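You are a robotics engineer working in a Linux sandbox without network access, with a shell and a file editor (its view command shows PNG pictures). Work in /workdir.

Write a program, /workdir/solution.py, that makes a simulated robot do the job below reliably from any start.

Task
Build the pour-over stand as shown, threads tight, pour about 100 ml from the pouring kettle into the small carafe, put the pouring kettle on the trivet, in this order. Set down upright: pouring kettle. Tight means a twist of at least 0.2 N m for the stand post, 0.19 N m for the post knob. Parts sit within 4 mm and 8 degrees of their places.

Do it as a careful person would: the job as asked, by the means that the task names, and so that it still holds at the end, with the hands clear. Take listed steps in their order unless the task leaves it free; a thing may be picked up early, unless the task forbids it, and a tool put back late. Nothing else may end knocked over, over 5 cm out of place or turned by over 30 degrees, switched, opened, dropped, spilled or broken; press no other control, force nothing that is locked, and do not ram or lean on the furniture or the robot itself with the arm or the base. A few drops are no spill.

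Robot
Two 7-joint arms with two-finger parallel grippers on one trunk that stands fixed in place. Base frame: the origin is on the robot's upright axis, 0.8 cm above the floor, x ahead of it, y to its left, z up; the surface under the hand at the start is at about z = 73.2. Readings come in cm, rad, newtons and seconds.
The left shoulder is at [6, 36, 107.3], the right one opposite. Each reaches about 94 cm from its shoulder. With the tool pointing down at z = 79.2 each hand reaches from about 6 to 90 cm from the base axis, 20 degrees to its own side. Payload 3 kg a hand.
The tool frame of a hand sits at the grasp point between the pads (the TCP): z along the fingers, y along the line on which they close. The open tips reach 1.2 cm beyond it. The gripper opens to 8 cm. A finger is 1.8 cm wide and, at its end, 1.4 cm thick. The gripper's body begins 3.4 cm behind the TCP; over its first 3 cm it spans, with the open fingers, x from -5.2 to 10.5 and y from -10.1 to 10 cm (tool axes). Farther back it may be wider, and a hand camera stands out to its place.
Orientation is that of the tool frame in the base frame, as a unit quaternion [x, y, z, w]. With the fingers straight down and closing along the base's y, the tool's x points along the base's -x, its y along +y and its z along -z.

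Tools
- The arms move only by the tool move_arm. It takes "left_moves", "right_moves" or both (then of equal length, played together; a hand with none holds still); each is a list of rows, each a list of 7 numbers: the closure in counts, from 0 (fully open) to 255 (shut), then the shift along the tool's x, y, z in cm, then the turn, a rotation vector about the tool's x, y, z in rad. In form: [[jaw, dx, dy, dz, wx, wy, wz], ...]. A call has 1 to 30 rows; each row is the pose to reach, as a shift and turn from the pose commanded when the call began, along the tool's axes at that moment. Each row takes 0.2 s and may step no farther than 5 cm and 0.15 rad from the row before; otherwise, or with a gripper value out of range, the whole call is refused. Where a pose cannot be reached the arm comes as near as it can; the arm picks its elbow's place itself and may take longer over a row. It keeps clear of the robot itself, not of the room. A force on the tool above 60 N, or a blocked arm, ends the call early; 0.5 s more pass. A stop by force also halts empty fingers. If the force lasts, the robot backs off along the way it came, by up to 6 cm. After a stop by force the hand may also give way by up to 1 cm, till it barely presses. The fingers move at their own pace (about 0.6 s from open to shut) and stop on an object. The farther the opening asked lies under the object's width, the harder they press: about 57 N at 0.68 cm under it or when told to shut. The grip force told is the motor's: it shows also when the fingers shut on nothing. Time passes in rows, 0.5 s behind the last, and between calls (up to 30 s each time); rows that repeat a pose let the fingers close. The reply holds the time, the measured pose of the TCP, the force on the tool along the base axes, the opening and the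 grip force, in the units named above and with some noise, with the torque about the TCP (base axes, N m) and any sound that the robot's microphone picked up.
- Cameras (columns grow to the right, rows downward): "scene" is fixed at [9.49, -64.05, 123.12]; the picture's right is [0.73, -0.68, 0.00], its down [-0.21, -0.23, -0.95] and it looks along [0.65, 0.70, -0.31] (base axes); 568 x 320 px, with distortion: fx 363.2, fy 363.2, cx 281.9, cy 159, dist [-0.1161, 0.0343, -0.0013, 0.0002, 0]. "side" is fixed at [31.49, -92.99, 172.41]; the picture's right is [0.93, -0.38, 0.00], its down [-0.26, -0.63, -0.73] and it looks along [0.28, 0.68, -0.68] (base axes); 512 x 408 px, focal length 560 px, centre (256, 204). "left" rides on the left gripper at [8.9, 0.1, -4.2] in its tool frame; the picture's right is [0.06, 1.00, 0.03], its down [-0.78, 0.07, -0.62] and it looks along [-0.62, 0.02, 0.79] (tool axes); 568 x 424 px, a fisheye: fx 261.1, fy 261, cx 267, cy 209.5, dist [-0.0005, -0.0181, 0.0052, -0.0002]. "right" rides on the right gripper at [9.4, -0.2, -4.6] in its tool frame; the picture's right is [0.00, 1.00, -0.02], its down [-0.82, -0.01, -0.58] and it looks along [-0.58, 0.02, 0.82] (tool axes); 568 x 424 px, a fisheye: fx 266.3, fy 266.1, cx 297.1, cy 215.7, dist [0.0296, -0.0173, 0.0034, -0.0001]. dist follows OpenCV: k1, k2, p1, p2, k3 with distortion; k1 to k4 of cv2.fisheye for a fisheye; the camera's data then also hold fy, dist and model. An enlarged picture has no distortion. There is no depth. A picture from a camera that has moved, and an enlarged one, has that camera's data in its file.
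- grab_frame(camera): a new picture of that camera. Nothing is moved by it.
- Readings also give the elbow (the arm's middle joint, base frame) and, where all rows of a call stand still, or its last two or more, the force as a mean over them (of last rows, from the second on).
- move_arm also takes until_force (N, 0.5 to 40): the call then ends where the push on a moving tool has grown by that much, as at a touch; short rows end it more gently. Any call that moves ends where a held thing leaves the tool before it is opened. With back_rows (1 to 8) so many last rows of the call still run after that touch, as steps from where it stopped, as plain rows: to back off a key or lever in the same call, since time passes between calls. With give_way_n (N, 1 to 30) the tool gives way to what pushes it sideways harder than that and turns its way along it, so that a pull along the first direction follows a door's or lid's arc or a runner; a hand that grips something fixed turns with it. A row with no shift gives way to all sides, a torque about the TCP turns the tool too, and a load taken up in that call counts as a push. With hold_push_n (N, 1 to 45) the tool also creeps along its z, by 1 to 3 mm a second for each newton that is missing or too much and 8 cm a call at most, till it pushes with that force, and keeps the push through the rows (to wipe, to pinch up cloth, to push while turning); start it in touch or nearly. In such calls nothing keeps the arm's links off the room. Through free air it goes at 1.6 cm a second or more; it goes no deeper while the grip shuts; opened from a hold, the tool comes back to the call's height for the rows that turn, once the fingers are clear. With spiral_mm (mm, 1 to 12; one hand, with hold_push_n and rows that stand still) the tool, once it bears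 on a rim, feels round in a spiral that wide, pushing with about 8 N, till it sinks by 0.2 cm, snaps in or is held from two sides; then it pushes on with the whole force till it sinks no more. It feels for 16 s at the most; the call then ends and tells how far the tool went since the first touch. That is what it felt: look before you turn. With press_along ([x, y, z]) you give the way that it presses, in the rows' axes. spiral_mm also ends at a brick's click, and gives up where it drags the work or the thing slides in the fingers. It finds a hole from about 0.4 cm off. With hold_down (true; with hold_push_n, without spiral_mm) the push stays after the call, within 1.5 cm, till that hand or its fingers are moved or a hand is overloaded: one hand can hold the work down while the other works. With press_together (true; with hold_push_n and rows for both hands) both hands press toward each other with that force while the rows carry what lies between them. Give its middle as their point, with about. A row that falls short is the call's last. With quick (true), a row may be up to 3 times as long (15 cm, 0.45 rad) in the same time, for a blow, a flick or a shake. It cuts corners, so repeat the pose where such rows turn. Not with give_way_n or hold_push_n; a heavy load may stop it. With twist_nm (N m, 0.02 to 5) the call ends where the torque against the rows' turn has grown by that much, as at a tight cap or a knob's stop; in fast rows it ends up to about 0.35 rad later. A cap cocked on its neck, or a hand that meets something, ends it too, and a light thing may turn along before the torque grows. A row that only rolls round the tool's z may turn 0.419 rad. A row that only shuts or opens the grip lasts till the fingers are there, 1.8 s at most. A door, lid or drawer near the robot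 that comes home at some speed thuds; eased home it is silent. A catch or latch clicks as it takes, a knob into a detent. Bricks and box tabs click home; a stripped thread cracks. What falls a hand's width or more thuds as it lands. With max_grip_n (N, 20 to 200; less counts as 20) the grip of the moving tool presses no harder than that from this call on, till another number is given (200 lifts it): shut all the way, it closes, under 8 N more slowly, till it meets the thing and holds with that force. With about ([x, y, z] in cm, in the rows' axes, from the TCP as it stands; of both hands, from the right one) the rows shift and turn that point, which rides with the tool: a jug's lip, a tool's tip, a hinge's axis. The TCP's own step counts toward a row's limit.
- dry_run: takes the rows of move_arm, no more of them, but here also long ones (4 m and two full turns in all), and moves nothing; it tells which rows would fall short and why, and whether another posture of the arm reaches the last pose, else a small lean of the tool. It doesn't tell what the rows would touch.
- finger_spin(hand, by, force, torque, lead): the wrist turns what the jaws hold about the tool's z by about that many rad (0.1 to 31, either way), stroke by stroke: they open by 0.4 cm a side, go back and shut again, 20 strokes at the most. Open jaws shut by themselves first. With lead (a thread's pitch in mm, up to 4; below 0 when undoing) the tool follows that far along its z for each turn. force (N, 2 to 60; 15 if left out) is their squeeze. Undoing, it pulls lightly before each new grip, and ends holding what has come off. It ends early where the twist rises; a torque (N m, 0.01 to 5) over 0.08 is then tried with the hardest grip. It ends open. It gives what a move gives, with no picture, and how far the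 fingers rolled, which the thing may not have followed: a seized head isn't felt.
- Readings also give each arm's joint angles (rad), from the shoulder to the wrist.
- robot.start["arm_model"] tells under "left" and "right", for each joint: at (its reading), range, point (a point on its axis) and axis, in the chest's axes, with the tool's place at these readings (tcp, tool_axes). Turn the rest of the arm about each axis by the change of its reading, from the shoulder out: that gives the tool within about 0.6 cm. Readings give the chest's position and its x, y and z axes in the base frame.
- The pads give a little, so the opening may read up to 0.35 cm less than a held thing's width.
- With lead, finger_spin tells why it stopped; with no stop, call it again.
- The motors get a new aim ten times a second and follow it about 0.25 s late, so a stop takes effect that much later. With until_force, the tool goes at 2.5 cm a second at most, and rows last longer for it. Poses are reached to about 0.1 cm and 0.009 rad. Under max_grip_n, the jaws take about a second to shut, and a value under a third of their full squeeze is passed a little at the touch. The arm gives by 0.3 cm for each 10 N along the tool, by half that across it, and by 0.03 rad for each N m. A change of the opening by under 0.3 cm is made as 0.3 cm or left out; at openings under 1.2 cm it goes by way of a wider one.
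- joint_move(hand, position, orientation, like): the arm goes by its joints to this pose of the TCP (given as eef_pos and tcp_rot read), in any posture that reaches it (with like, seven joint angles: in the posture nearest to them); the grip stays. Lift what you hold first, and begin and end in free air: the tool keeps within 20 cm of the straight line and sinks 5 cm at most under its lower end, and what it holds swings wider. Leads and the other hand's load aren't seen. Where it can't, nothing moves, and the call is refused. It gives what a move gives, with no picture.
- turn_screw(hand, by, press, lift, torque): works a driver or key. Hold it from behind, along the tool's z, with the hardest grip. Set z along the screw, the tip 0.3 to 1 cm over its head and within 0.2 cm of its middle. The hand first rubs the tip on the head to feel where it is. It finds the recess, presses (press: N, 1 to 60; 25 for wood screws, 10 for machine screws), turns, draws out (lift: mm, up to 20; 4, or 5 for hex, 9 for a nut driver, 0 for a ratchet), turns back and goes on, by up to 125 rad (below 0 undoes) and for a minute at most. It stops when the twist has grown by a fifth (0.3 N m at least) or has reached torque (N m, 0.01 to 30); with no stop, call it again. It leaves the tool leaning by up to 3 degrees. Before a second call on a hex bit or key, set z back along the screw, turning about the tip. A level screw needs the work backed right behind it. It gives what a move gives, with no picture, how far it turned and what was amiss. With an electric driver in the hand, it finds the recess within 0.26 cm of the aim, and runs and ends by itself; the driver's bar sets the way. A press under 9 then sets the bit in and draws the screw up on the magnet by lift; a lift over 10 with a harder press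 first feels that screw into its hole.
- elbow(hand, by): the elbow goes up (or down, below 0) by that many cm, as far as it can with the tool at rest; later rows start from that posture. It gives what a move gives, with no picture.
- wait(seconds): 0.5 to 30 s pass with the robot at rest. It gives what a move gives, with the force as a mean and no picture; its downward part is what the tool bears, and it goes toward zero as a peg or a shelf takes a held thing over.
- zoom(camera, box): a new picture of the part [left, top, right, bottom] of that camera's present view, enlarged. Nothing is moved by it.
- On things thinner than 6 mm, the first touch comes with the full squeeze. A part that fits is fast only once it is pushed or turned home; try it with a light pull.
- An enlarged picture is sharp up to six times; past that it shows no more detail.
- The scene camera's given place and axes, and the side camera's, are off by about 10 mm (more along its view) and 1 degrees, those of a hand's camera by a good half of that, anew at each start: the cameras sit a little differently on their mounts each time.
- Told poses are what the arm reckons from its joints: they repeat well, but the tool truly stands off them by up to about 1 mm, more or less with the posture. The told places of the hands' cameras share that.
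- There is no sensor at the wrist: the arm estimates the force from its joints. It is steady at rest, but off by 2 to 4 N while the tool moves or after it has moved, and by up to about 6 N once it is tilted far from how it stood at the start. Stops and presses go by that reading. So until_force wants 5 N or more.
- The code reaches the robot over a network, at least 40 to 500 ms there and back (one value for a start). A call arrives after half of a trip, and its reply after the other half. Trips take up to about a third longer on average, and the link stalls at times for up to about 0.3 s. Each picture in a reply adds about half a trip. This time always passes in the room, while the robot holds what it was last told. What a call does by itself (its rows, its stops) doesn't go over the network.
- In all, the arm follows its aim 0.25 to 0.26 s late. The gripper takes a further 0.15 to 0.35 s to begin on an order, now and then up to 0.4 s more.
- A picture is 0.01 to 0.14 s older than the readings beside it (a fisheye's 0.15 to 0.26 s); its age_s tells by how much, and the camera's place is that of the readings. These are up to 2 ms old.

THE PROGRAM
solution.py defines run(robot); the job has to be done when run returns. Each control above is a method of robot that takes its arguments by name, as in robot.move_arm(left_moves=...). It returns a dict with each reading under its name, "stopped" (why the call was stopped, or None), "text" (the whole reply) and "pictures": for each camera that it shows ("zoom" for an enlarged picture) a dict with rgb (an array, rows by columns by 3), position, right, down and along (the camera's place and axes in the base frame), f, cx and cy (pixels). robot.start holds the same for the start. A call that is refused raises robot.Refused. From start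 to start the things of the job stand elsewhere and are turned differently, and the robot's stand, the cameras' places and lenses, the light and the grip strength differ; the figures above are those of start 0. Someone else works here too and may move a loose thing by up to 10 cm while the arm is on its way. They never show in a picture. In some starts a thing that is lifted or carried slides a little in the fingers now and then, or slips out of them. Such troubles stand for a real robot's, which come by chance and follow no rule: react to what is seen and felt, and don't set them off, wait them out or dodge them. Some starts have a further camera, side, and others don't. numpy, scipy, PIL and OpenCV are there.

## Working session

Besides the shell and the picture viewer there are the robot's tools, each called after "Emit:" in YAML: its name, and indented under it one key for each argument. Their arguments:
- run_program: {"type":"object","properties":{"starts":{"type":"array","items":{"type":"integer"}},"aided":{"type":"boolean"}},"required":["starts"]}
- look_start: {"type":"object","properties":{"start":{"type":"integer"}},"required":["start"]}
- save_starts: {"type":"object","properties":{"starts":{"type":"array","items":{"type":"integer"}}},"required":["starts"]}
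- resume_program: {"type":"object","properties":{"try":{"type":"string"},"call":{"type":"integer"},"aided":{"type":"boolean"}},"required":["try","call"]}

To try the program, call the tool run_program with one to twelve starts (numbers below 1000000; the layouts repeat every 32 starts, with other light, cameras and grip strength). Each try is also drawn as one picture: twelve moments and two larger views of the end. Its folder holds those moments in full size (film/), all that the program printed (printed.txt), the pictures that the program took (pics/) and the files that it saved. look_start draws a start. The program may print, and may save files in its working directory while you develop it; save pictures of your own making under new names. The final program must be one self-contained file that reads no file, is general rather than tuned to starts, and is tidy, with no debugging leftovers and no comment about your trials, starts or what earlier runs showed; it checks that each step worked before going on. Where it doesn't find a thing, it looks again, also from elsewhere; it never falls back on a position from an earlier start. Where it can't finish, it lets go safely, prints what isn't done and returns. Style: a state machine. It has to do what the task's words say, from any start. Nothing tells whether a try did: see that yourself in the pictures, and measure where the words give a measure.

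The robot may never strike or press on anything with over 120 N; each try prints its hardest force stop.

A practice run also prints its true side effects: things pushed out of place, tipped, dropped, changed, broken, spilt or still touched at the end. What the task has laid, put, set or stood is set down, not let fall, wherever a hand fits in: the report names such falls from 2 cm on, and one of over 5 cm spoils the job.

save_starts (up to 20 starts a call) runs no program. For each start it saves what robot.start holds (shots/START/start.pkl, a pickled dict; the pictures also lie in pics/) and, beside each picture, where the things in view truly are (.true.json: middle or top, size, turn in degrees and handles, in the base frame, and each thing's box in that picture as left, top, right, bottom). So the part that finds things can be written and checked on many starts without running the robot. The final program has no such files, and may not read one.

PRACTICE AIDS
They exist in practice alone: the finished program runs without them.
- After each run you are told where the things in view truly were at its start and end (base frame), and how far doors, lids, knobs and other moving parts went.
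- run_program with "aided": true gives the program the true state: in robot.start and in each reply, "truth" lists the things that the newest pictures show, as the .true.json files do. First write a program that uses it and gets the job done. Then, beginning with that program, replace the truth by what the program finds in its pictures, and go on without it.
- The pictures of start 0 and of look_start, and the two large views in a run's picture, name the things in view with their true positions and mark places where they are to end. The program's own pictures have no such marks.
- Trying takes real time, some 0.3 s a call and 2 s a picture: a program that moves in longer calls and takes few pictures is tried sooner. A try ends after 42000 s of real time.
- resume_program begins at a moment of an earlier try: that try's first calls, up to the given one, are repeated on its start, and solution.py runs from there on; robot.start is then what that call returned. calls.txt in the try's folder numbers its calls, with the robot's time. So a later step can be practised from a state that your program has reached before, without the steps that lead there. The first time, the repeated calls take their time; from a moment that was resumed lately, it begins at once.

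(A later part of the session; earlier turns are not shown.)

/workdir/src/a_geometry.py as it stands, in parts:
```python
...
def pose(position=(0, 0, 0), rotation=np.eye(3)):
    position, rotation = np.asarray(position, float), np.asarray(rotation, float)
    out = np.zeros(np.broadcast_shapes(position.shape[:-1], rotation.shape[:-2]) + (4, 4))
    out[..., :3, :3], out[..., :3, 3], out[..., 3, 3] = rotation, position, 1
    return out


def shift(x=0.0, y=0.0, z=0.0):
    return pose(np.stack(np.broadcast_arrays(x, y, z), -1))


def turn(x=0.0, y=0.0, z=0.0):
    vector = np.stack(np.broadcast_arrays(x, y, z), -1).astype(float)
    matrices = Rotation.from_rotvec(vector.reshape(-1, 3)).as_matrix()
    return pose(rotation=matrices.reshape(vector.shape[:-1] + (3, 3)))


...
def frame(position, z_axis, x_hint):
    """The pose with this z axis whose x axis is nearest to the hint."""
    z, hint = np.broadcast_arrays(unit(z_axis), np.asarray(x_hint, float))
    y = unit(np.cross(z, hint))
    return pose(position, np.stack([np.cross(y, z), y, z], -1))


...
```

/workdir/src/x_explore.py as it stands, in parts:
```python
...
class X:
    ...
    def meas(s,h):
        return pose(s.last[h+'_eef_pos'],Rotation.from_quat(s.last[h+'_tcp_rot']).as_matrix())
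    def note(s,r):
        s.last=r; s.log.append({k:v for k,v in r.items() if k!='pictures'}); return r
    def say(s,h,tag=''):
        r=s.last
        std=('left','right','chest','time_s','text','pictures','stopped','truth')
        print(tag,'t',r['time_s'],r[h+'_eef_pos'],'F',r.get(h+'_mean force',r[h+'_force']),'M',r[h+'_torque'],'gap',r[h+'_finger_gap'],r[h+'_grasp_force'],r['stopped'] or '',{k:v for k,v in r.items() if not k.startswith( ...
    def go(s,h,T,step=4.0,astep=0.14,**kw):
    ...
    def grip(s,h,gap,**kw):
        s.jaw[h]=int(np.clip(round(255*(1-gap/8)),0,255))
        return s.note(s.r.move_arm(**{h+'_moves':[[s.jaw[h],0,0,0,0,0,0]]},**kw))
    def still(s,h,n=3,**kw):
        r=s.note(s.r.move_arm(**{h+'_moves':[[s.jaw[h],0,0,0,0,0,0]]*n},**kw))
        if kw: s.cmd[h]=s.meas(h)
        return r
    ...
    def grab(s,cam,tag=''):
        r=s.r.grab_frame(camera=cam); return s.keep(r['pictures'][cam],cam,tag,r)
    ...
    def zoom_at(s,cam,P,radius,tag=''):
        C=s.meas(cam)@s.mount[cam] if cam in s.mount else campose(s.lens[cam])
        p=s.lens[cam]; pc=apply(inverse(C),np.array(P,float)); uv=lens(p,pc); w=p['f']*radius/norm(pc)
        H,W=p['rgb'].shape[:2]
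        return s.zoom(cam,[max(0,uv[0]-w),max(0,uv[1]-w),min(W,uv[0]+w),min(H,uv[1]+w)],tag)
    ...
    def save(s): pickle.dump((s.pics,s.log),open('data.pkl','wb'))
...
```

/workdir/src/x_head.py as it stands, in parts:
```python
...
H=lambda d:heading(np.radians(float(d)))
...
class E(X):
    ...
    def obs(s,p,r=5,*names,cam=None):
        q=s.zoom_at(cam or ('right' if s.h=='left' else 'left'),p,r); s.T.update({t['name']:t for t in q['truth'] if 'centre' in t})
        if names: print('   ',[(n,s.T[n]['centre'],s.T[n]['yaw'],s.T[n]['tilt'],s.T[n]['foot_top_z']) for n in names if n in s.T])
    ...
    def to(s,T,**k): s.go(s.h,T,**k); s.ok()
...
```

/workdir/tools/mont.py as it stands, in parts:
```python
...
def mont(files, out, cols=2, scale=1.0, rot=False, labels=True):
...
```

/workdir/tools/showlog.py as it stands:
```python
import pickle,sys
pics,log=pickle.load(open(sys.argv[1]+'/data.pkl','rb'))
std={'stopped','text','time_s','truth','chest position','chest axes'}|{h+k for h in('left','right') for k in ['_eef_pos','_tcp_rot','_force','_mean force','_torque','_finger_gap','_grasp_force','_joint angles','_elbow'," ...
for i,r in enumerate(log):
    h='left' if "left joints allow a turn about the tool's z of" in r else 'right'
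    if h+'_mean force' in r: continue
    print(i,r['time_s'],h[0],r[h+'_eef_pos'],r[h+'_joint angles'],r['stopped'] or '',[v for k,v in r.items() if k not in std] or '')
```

View /workdir/tmp/a.png

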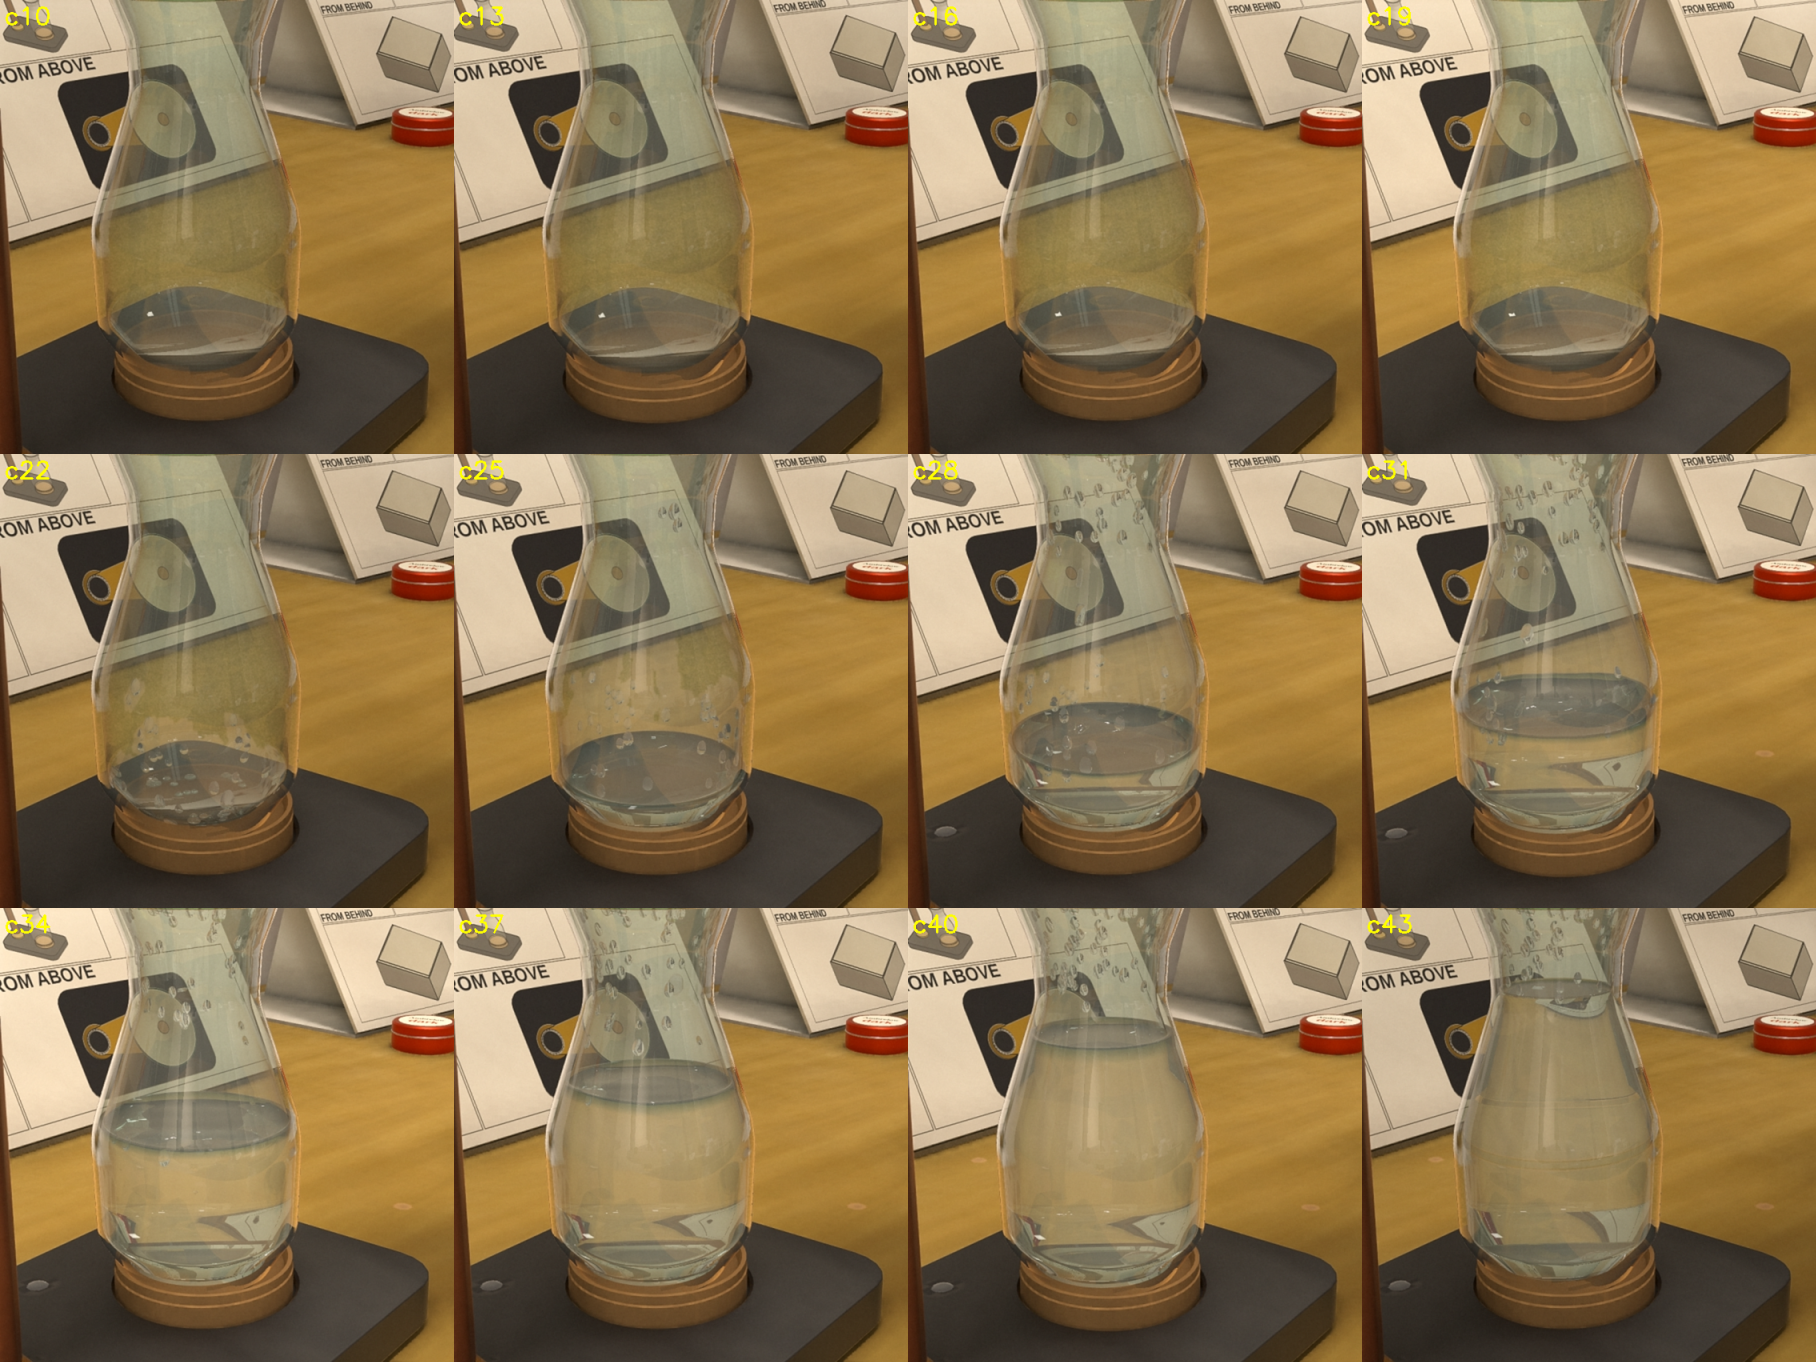

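View /workdir/tmp/c.png

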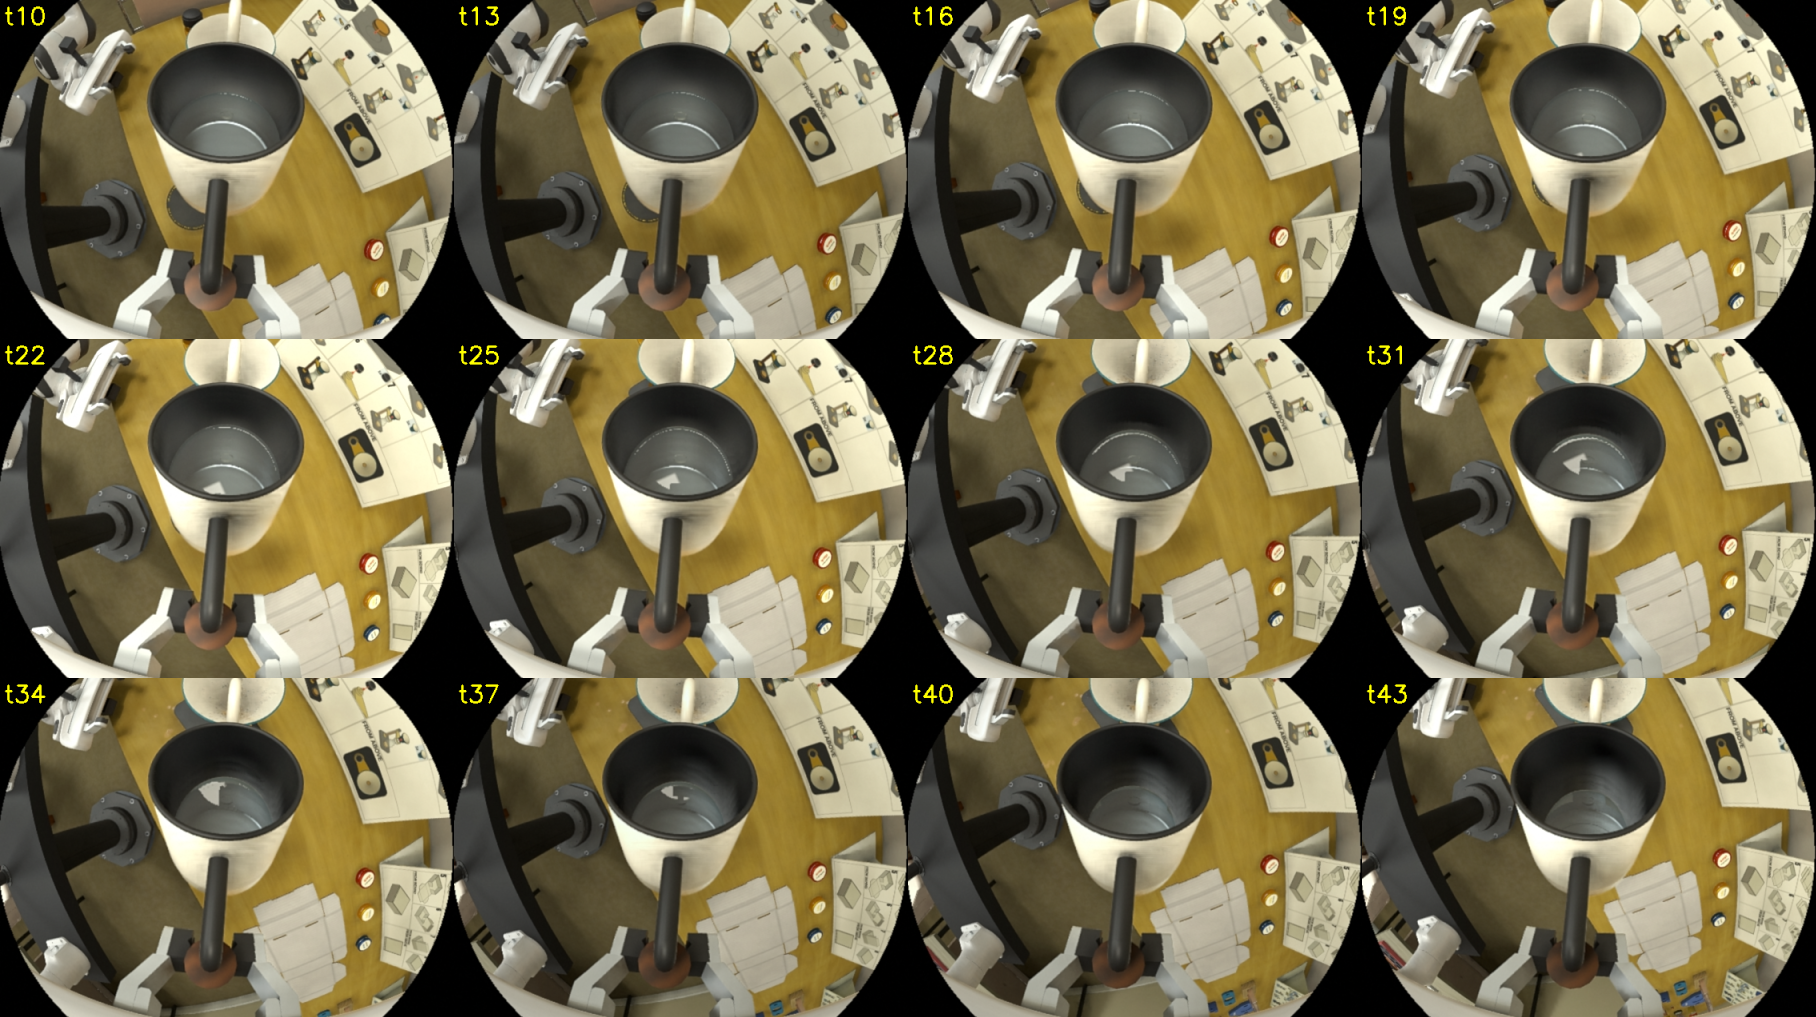

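```bash
cd /workdir; python - <<'EOF'
import pickle,sys,cv2,numpy as np
sys.path.insert(0,'tools'); from mont import mont
pics,log=pickle.load(open('runs/013_start10/data.pkl','rb'))
def im(p):
    i=p['rgb'][...,::-1].copy(); cv2.putText(i,p['tag'],(5,30),0,1,(0,255,255),2); return i
mont([im(p) for p in pics if p['tag'] in('w19','w22','w25','w28','w34','w43')],'tmp/b.png',3,1)
EOF
```

```text
(no output)
```

View /workdir/tmp/b.png

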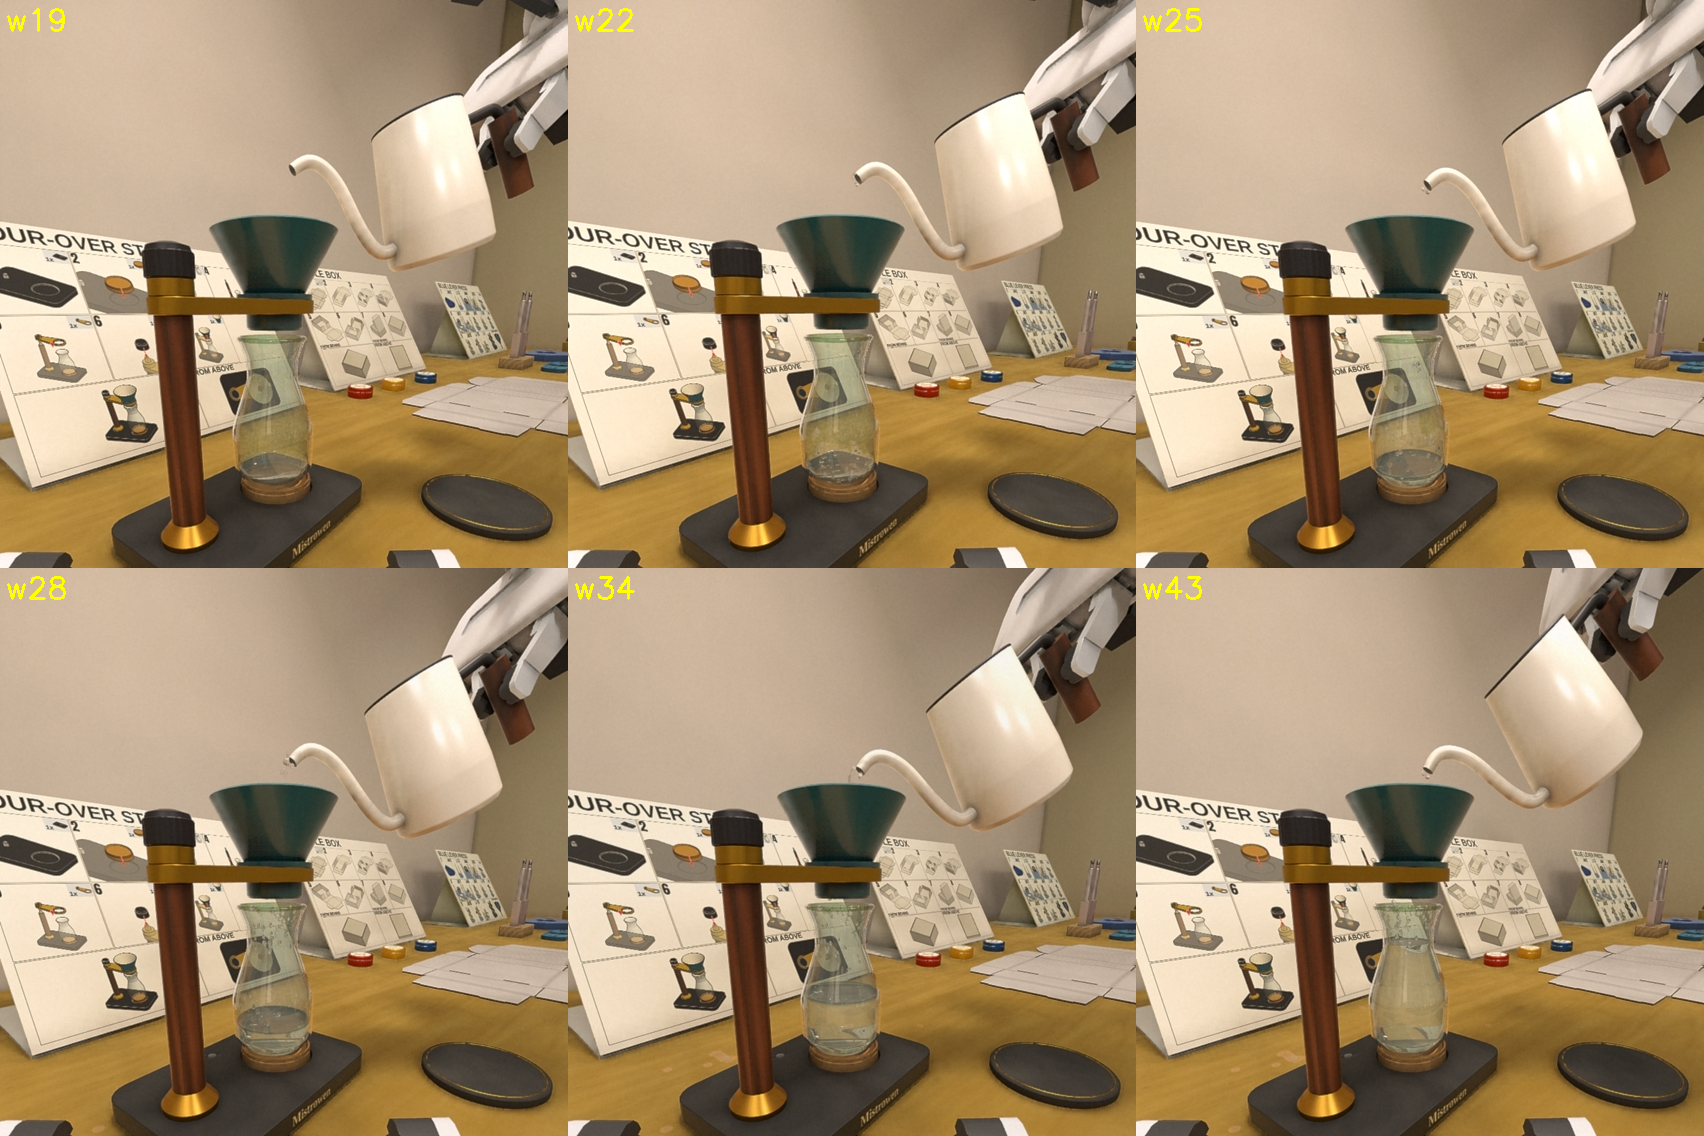

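```bash
cd /workdir && cat > solution.py <<'EOF'
import sys; sys.path.insert(0,'/workdir/src')
from x_head import *
def run(robot):
    x=E(robot,10,'right'); z=74.0; h='right'; x.jaw['left']=0
    try:
        rec=np.array([74.2,15.4,z]); e=np.radians(40)
        rel=frame([-8.0,0,6.5],[np.cos(e),0,-np.sin(e)],UP)
        yaw=60
        def P(t,up): return pose(rec+UP*(22.4+up)-H(yaw)*0.2+H(yaw+90)*.2)@turn(z=np.radians(yaw))@turn(y=np.radians(t))@shift(-10.7,0,-9.15)@rel
        x.grip('left',8)
        x.to(shift(z=12)@x.cmd[h],step=1.5)
        x.to(shift(*(-H(yaw)*6))@P(0,8),step=1,astep=.06)
        x.to(P(0,8),step=1); x.grab('right','t0'); x.zoom_at('left',rec+UP*8,7,'c0'); x.zoom_at('left',rec+UP*16,16,'w0')
        x.to(P(17,5),step=.5,astep=.03); x.zoom_at('left',rec+UP*22,9,'s17'); x.zoom_at('scene',rec+UP*22,12,'s17');x.zoom_at('side',rec+UP*22,12,'s17')
        x.to(P(36,2),step=1,astep=.08); x.say(h,'tilt')
        for k in range(16):
            x.note(robot.wait(seconds=1)); x.say(h,'   '); x.zoom_at('left',rec+UP*8,7,f'c{k}')
            if k<4: x.zoom_at('left',rec+UP*19,8,f's{k}'); x.zoom_at('side',rec+UP*22,9,f's{k}')
        x.to(P(0,8),step=1,astep=.08)
        x.note(robot.wait(seconds=5)); x.say(h,'   '); x.zoom_at('left',rec+UP*8,7,f'ce'); x.zoom_at('left',rec+UP*8,22,'se')
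        x.grab('right','te')
    finally: x.save()
EOF
```

```text
(no output)
```

Emit:
resume_program:
  try: "012_start10"
  call: 167
  aided: true

```text
start 10: the program ran to its end; ended at 625 s after 57 calls; force stops 0; side effects: po kettle is still touched; picture: runs/014_start10/film.png
truly, at the start (base frame, cm): cork pad middle [54.7, 26.9, 74.7], turned -76.0 degrees; small carafe middle [76.6, 37.3, 80.2], turned -38.0 degrees; brass arm middle [58.3, 14.7, 75.0], turned -75.0 degrees; cone dripper middle [71.3, 48.0, 77.6], turned -47.0 degrees; stand post middle [51.6, 42.5, 75.4], turned 131.0 degrees; post knob middle [69.7, 35.9, 75.0], turned -145.0 degrees; pouring kettle middle [72.8, -8.3, 79.1], turned -158.0 degrees; trivet top [64.6, 0.1, 74.8], turned -168.0 degrees; trivet middle [64.6, 0.1, 74.4], turned -78.0 degrees
truly, at the end (base frame, cm): cork pad middle [74.2, 15.5, 76.1], turned -76.0 degrees; small carafe middle [74.2, 15.7, 82.7], turned -36.0 degrees; brass arm middle [72.7, 19.0, 91.5], turned -68.0 degrees; cone dripper middle [74.2, 15.4, 92.9], turned -78.0 degrees; stand post middle [70.8, 24.0, 84.8], turned -167.0 degrees; post knob middle [70.8, 24.0, 93.5], turned 60.0 degrees; pouring kettle middle [69.0, 6.4, 100.3], turned -121.0 degrees; trivet top [64.6, 0.1, 74.8], turned -168.0 degrees; stand base middle [73.0, 18.4, 75.5], turned -68.0 degrees; trivet middle [64.6, 0.1, 74.4], turned -78.0 degrees; sample box inner wall middle [80.6, -21.6, 74.2], turned to -0.0 degrees (shut 90.0, open 0.0); sample box wall top middle [81.3, -24.4, 74.2], turned to -0.0 degrees (shut 90.0, open 0.0); sample box right front ear middle [71.5, -30.0, 74.2], turned to -0.0 degrees (shut 90.0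, open 0.0); sample box front wall middle [82.0, -27.3, 74.2], turned to -0.0 degrees (shut 90.0, open 0.0)
truly, parts that move: sample box inner wall turns from 90 (shut) to 0 (open) degrees: -0 at the start, -0 to -0 on the way, -0 at the end; sample box right front ear turns from 90 (shut) to 0 (open) degrees: -0 at the start, -0 to -0 on the way, -0 at the end; sample box wall top turns from 90 (shut) to 0 (open) degrees: -0 at the start, -0 to -0 on the way, -0 at the end; sample box front wall turns from 90 (shut) to 0 (open) degrees: -0 at the start, -0 to -0 on the way, -0 at the end; sample box right side turns from 90 (shut) to 0 (open) degrees: -0 at the start, -0 to -0 on the way, -0 at the end; sample box left front ear turns from 90 (shut) to 0 (open) degrees: -0 at the start, -0 to -0 on the way, -0 at the end
tilt t 578.7 [65.67, 0.79, 107.3] F [-2.0, -1.0, -5.4] M [-0.07, -0.13, -0.13] gap 1.99 49.9  
    t 580.5 [65.67, 0.82, 107.34] F [-1.99, -0.91, -5.81] M [-0.05, -0.18, -0.11] gap 1.99 50.0  
    t 583.3 [65.67, 0.82, 107.35] F [-1.96, -0.92, -5.5] M [-0.05, -0.18, -0.12] gap 1.99 50.0  
    t 586.1 [65.65, 0.84, 107.35] F [-1.94, -0.91, -5.11] M [-0.04, -0.18, -0.11] gap 1.99 50.6  
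    t 589.0 [65.65, 0.84, 107.35] F [-1.96, -0.9, -4.88] M [-0.02, -0.18, -0.12] gap 1.99 49.7  
    t 591.8 [65.65, 0.84, 107.36] F [-1.99, -0.87, -4.72] M [-0.03, -0.18, -0.11] gap 1.99 50.1  
    t 594.0 [65.66, 0.84, 107.36] F [-1.94, -0.84, -4.68] M [-0.01, -0.19, -0.11] gap 1.99 49.6  
    t 596.1 [65.65, 0.84, 107.36] F [-1.95, -0.88, -4.67] M [-0.02, -0.2, -0.12] gap 1.99 50.1  
    t 598.2 [65.65, 0.84, 107.36] F [-1.95, -0.86, -4.69] M [-0.03, -0.18, -0.12] gap 1.99 49.7  
    t 600.4 [65.65, 0.84, 107.36] F [-1.91, -0.85, -4.73] M [-0.02, -0.19, -0.12] gap 1.99 50.4  
    t 602.5 [65.65, 0.84, 107.36] F [-1.94, -0.83, -4.74] M [-0.03, -0.19, -0.1] gap 1.99 49.7  
    t 604.6 [65.65, 0.84, 107.36] F [-1.98, -0.82, -4.78] M [-0.02, -0.21, -0.11] gap 1.99 50.5  
    t 606.8 [65.65, 0.84, 107.36] F [-2.0, -0.84, -4.73] M [-0.03, -0.2, -0.12] gap 1.99 49.6  
    t 608.9 [65.65, 0.84, 107.36] F [-1.95, -0.81, -4.73] M [-0.03, -0.19, -0.12] gap 1.99 49.8  
    t 611.1 [65.65, 0.84, 107.36] F [-1.95, -0.78, -4.71] M [-0.02, -0.2, -0.11] gap 1.99 49.7  
    t 613.2 [65.65, 0.84, 107.36] F [-1.96, -0.78, -4.72] M [-0.02, -0.2, -0.12] gap 1.99 49.7  
    t 615.3 [65.65, 0.84, 107.36] F [-1.95, -0.78, -4.74] M [-0.04, -0.2, -0.11] gap 1.99 49.7  
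    t 623.8 [64.64, -0.88, 101.77] F [-3.27, -0.08, -4.66] M [-0.11, -0.09, -0.44] gap 1.99 49.6
```

```bash
cd /workdir && cat > tools/tags.py <<'EOF'
import pickle,sys,cv2,numpy as np,re
sys.path.insert(0,'/workdir/tools'); from mont import mont
pics,log=pickle.load(open(sys.argv[1]+'/data.pkl','rb'))
def im(p):
    i=p['rgb'][...,::-1].copy(); cv2.putText(i,p['tag'],(5,30),0,1,(0,255,255),2); return i
mont([im(p) for p in pics if re.match(sys.argv[2],p['tag'])],'tmp/a.png',int(sys.argv[3]),float(sys.argv[4]))
EOF
python tools/tags.py runs/014_start10 s 4 .8
```

```text
(no output)
```

View /workdir/tmp/a.png

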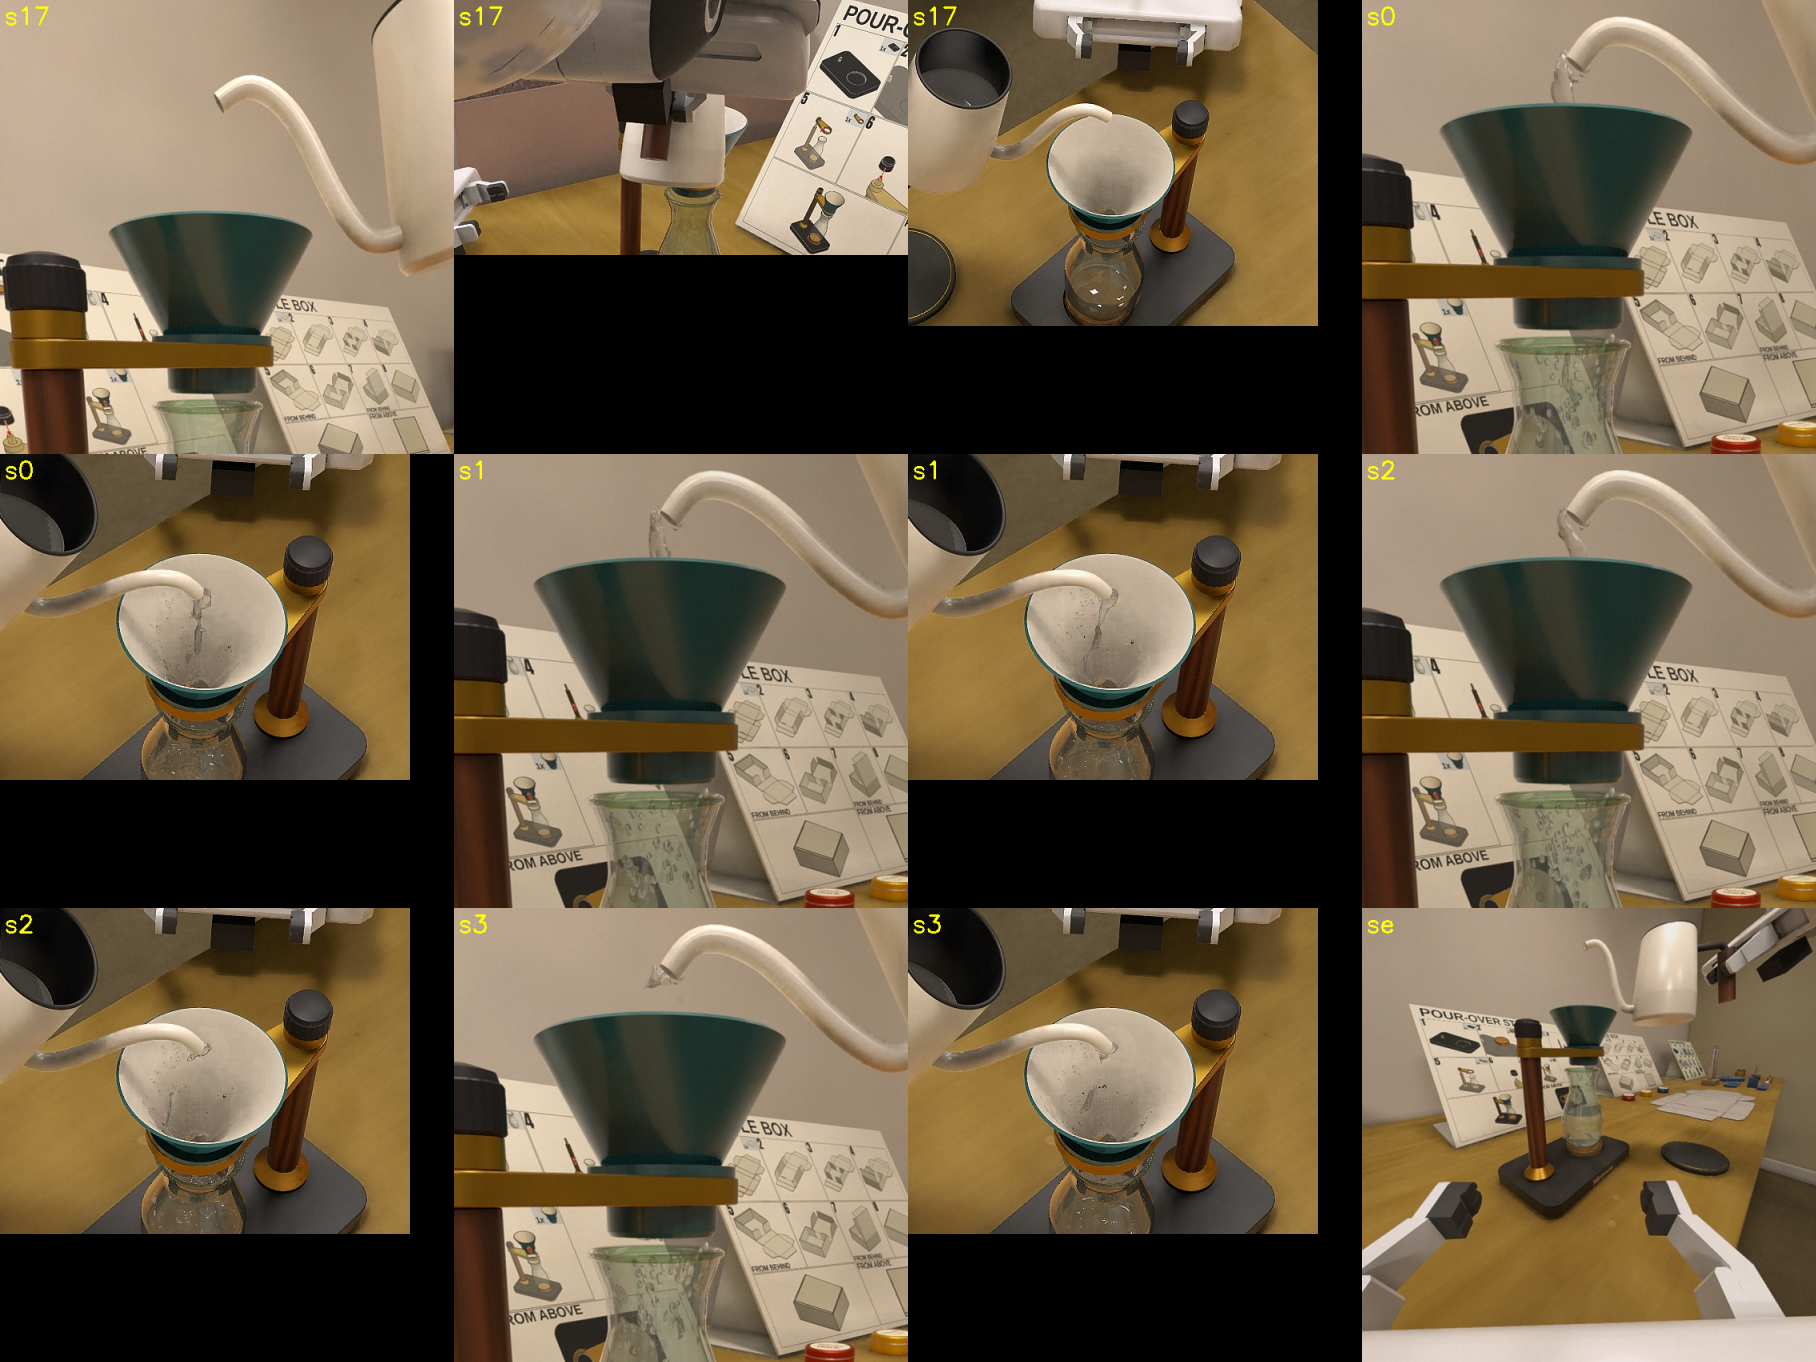

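```bash
cd /workdir; cat > solution.py <<'EOF'
import sys; sys.path.insert(0,'/workdir/src')
from x_head import *
def run(robot):
    x=E(robot,10,'left'); z=74.0; h='left'; x.jaw['left']=128
    try:
        stud=np.array([70.75,24.0,z])
        def o():
            x.obs(stud+UP*18,18,cam='side'); print('      ',[(n,x.T[n]['yaw'],x.T[n]['centre']) for n in('post knob','brass arm','stand post','stand base')])
        x.to(x.cmd[h]@turn(z=-1.0),astep=.3); x.still(h); x.say(h,'open'); o()
        x.grip(h,0); x.still(h); x.say(h,'shut'); o()
        for k in range(16):
            x.go(h,x.cmd[h]@turn(z=0.03 if k<4 else .1),astep=.03); x.say(h,f'{k}'); o()
        x.grip(h,4); o()
    finally: x.save()
EOF
```

```text
(no output)
```

Emit:
resume_program:
  try: "011_start10"
  call: 127
  aided: true

```text
start 10: the program ran to its end; ended at 530 s after 40 calls; force stops 0; side effects: the hand isn't clear of po arm; picture: runs/015_start10/film.png
truly, at the start (base frame, cm): cork pad middle [54.7, 26.9, 74.7], turned -76.0 degrees; small carafe middle [76.6, 37.3, 80.2], turned -38.0 degrees; brass arm middle [58.3, 14.7, 75.0], turned -75.0 degrees; cone dripper middle [71.3, 48.0, 77.6], turned -47.0 degrees; stand post middle [51.6, 42.5, 75.4], turned 131.0 degrees; post knob middle [69.7, 35.9, 75.0], turned -145.0 degrees; pouring kettle middle [72.8, -8.3, 79.1], turned -158.0 degrees; trivet top [64.6, 0.1, 74.8], turned -168.0 degrees; trivet middle [64.6, 0.1, 74.4], turned -78.0 degrees
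truly, at the end (base frame, cm): cork pad middle [73.5, 15.3, 76.1], turned -80.0 degrees; small carafe middle [73.6, 15.5, 82.7], turned -40.0 degrees; brass arm middle [72.3, 18.9, 91.5], turned -74.0 degrees; cone dripper middle [71.1, 47.8, 77.6], turned -47.0 degrees; stand post middle [70.8, 24.1, 84.8], turned -172.0 degrees; post knob middle [70.8, 24.1, 93.5], turned 52.0 degrees; pouring kettle middle [72.8, -8.3, 79.1], turned -158.0 degrees; trivet top [64.6, 0.1, 74.8], turned -168.0 degrees; stand base middle [72.6, 18.3, 75.5], turned -73.0 degrees; trivet middle [64.6, 0.1, 74.4], turned -78.0 degrees; pour-over stand leaflet middle [103.6, 17.5, 87.3], turned -71.0 degrees; sample box inner wall middle [80.6, -21.6, 74.2], turned to -0.0 degrees (shut 90.0, open 0.0); sample box wall top middle [81.3, -24.4, 74.2], turned to -0.0 degrees (shut 90.0, open 0.0)
truly, parts that move: sample box inner wall turns from 90 (shut) to 0 (open) degrees: -0 at the start, -0 to -0 on the way, -0 at the end; sample box wall top turns from 90 (shut) to 0 (open) degrees: -0 at the start, -0 to -0 on the way, -0 at the end
 49.9  
       [('post knob', 56.0, [70.8, 24.0, 93.5]), ('brass arm', -69.0, [72.7, 19.0, 91.5]), ('stand post', -168.0, [70.8, 24.0, 84.8]), ('stand base', -68.0, [73.0, 18.4, 75.5])]
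8 t 514.8 [70.71, 24.0, 93.73] F [0.4, -1.1, 0.9] M [0.1, 0.05, 0.17] gap 2.58 49.6  
       [('post knob', 56.0, [70.8, 24.0, 93.5]), ('brass arm', -69.0, [72.7, 19.0, 91.5]), ('stand post', -168.0, [70.8, 24.0, 84.8]), ('stand base', -68.0, [73.0, 18.4, 75.5])]
9 t 516.7 [70.73, 23.95, 93.73] F [1.5, -0.6, 2.3] M [0.11, 0.09, 0.65] gap 2.55 50.0  
       [('post knob', 56.0, [70.8, 24.0, 93.5]), ('brass arm', -69.0, [72.7, 19.0, 91.5]), ('stand post', -168.0, [70.8, 24.0, 84.8]), ('stand base', -68.0, [73.0, 18.4, 75.5])]
10 t 518.7 [70.74, 24.01, 93.73] F [-0.5, -2.1, 0.3] M [0.16, -0.03, 0.91] gap 2.55 50.3  
       [('post knob', 53.0, [70.8, 24.1, 93.5]), ('brass arm', -72.0, [72.5, 19.0, 91.5]), ('stand post', -170.0, [70.8, 24.1, 84.8]), ('stand base', -71.0, [72.8, 18.4, 75.5])]
11 t 520.6 [70.74, 24.01, 93.73] F [0.4, -0.1, 0.5] M [0.18, 0.02, 0.9] gap 2.58 49.8  
       [('post knob', 51.0, [70.8, 24.1, 93.5]), ('brass arm', -74.0, [72.3, 18.9, 91.5]), ('stand post', -172.0, [70.8, 24.1, 84.8]), ('stand base', -73.0, [72.6, 18.3, 75.5])]
12 t 522.5 [70.74, 24.01, 93.73] F [0.1, -1.5, 0.5] M [0.15, 0.07, 0.83] gap 2.66 50.1  
       [('post knob', 52.0, [70.8, 24.1, 93.5]), ('brass arm', -74.0, [72.3, 18.9, 91.5]), ('stand post', -172.0, [70.8, 24.1, 84.8]), ('stand base', -73.0, [72.6, 18.3, 75.5])]
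13 t 524.4 [70.73, 24.01, 93.73] F [-0.8, -1.7, 1.3] M [0.23, -0.16, 0.68] gap 2.7 49.7  
       [('post knob', 52.0, [70.8, 24.1, 93.5]), ('brass arm', -74.0, [72.3, 18.9, 91.5]), ('stand post', -172.0, [70.8, 24.1, 84.8]), ('stand base', -73.0, [72.6, 18.3, 75.5])]
14 t 526.3 [70.73, 24.01, 93.73] F [1.5, -0.1, 0.4] M [-0.09, 0.12, 0.39] gap 2.72 50.0  
       [('post knob', 52.0, [70.8, 24.1, 93.5]), ('brass arm', -74.0, [72.3, 18.9, 91.5]), ('stand post', -172.0, [70.8, 24.1, 84.8]), ('stand base', -73.0, [72.6, 18.3, 75.5])]
15 t 528.3 [70.72, 24.04, 93.73] F [-0.2, 0.7, 1.6] M [-0.02, -0.03, 0.23] gap 2.7 50.0  
       [('post knob', 52.0, [70.8, 24.1, 93.5]), ('brass arm', -74.0, [72.3, 18.9, 91.5]), ('stand post', -172.0, [70.8, 24.1, 84.8]), ('stand base', -73.0, [72.6, 18.3, 75.5])]
       [('post knob', 52.0, [70.8, 24.1, 93.5]), ('brass arm', -74.0, [72.3, 18.9, 91.5]), ('stand post', -172.0, [70.8, 24.1, 84.8]), ('stand base', -73.0, [72.6, 18.3, 75.5])]
```

```bash
cd /workdir && head -22 runs/015_start10/printed.txt | sed 's/, \[[^]]*\])/)/g' | cut -c1-130; python tools/showlog.py runs/015_start10 | cut -c1-120 | head -3
```

```text
open t 496.3 [70.7, 23.98, 93.74] F [0.09, -1.0, 1.47] M [0.05, -0.05, 0.1] gap 4.03 0.0  
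       [('post knob', 60.0), ('brass arm', -68.0), ('stand post', -167.0), ('stand base', -68.0)]
shut t 499.4 [70.7, 23.99, 93.74] F [0.24, -1.4, 1.69] M [0.05, -0.1, 0.16] gap 2.62 50.0  
       [('post knob', 60.0), ('brass arm', -68.0), ('stand post', -167.0), ('stand base', -68.0)]
0 t 500.9 [70.7, 23.99, 93.74] F [1.0, -1.2, 1.4] M [0.05, 0.0, 0.16] gap 2.62 49.9  
       [('post knob', 59.0), ('brass arm', -69.0), ('stand post', -167.0), ('stand base', -68.0)]
1 t 502.4 [70.7, 23.99, 93.74] F [0.6, -0.6, 1.7] M [-0.03, 0.09, 0.07] gap 2.62 49.6  
       [('post knob', 57.0), ('brass arm', -69.0), ('stand post', -167.0), ('stand base', -68.0)]
2 t 503.9 [70.7, 24.0, 93.74] F [0.2, -1.6, 2.7] M [-0.18, 0.09, 0.45] gap 2.62 49.7  
       [('post knob', 56.0), ('brass arm', -69.0), ('stand post', -168.0), ('stand base', -68.0)]
3 t 505.4 [70.7, 24.01, 93.74] F [1.0, -1.6, 2.2] M [-0.06, 0.03, 0.87] gap 2.64 50.3  
       [('post knob', 56.0), ('brass arm', -69.0), ('stand post', -168.0), ('stand base', -68.0)]
4 t 507.3 [70.7, 24.0, 93.74] F [-0.2, -0.6, 2.4] M [-0.06, 0.09, 0.71] gap 2.68 50.0  
       [('post knob', 56.0), ('brass arm', -69.0), ('stand post', -168.0), ('stand base', -68.0)]
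5 t 509.1 [70.71, 24.0, 93.74] F [0.2, -1.0, 1.2] M [0.16, 0.07, 0.66] gap 2.72 50.2  
       [('post knob', 56.0), ('brass arm', -69.0), ('stand post', -168.0), ('stand base', -68.0)]
6 t 511.0 [70.7, 24.0, 93.73] F [1.5, -0.3, 1.2] M [-0.14, 0.18, 0.52] gap 2.7 50.6  
       [('post knob', 56.0), ('brass arm', -69.0), ('stand post', -168.0), ('stand base', -68.0)]
7 t 512.9 [70.71, 23.99, 93.73] F [1.7, -0.5, 0.4] M [0.06, 0.08, 0.26] gap 2.66 49.9  
       [('post knob', 56.0), ('brass arm', -69.0), ('stand post', -168.0), ('stand base', -68.0)]
8 t 514.8 [70.71, 24.0, 93.73] F [0.4, -1.1, 0.9] M [0.1, 0.05, 0.17] gap 2.58 49.6  
       [('post knob', 56.0), ('brass arm', -69.0), ('stand post', -168.0), ('stand base', -68.0)]
0 494.9 l [70.69, 24.02, 93.72] [0.113, 0.473, 0.077, 1.766, -0.035, 0.902, -0.058]  
4 500.9 l [70.7, 23.99, 93.74] [0.108, 0.473, 0.082, 1.765, -0.038, 0.904, -0.089]  
5 502.4 l [70.7, 23.99, 93.74] [0.105, 0.473, 0.087, 1.765, -0.04, 0.904, -0.115]  
```

```bash
cd /workdir && cat > solution.py <<'EOF'
import sys; sys.path.insert(0,'/workdir/src')
from x_head import *
def run(robot):
    x=E(robot,10,'left'); z=74.0; h='left'; x.jaw['left']=128
    try:
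        stud=np.array([70.75,24.0,z])
        def o(tag):
            x.obs(stud+UP*18,18,cam='side'); r=x.last; print(tag,r['left_torque'][2],r['left_finger_gap'],r['left_joint angles'][6],r['stopped'],r.get('fingers rolled'),[x.T[n]['yaw'] for n in('post knob','brass arm','stand post','stand base')])
        x.note(robot.finger_spin(hand=h,by=0.6,force=30,torque=0.45,lead=1.5)); o('spin .45')
        x.note(robot.finger_spin(hand=h,by=0.6,force=30,torque=0.45,lead=1.5)); o('spin .45')
        x.cmd[h]=x.meas(h); x.to(x.cmd[h]@turn(z=-.1),astep=.03); x.still(h); o('free undo')
        x.grip(h,0); x.still(h); o('shut')
        for k in range(10):
            x.go(h,x.cmd[h]@turn(z=-0.02),astep=.03); x.still(h); o(f'undo {k}')
        for k in range(15):
            x.go(h,x.cmd[h]@turn(z=0.02),astep=.03); x.still(h); o(f'do {k}')
        x.grip(h,4); o('open')
    finally: x.save()
EOF
```

```text
(no output)
```

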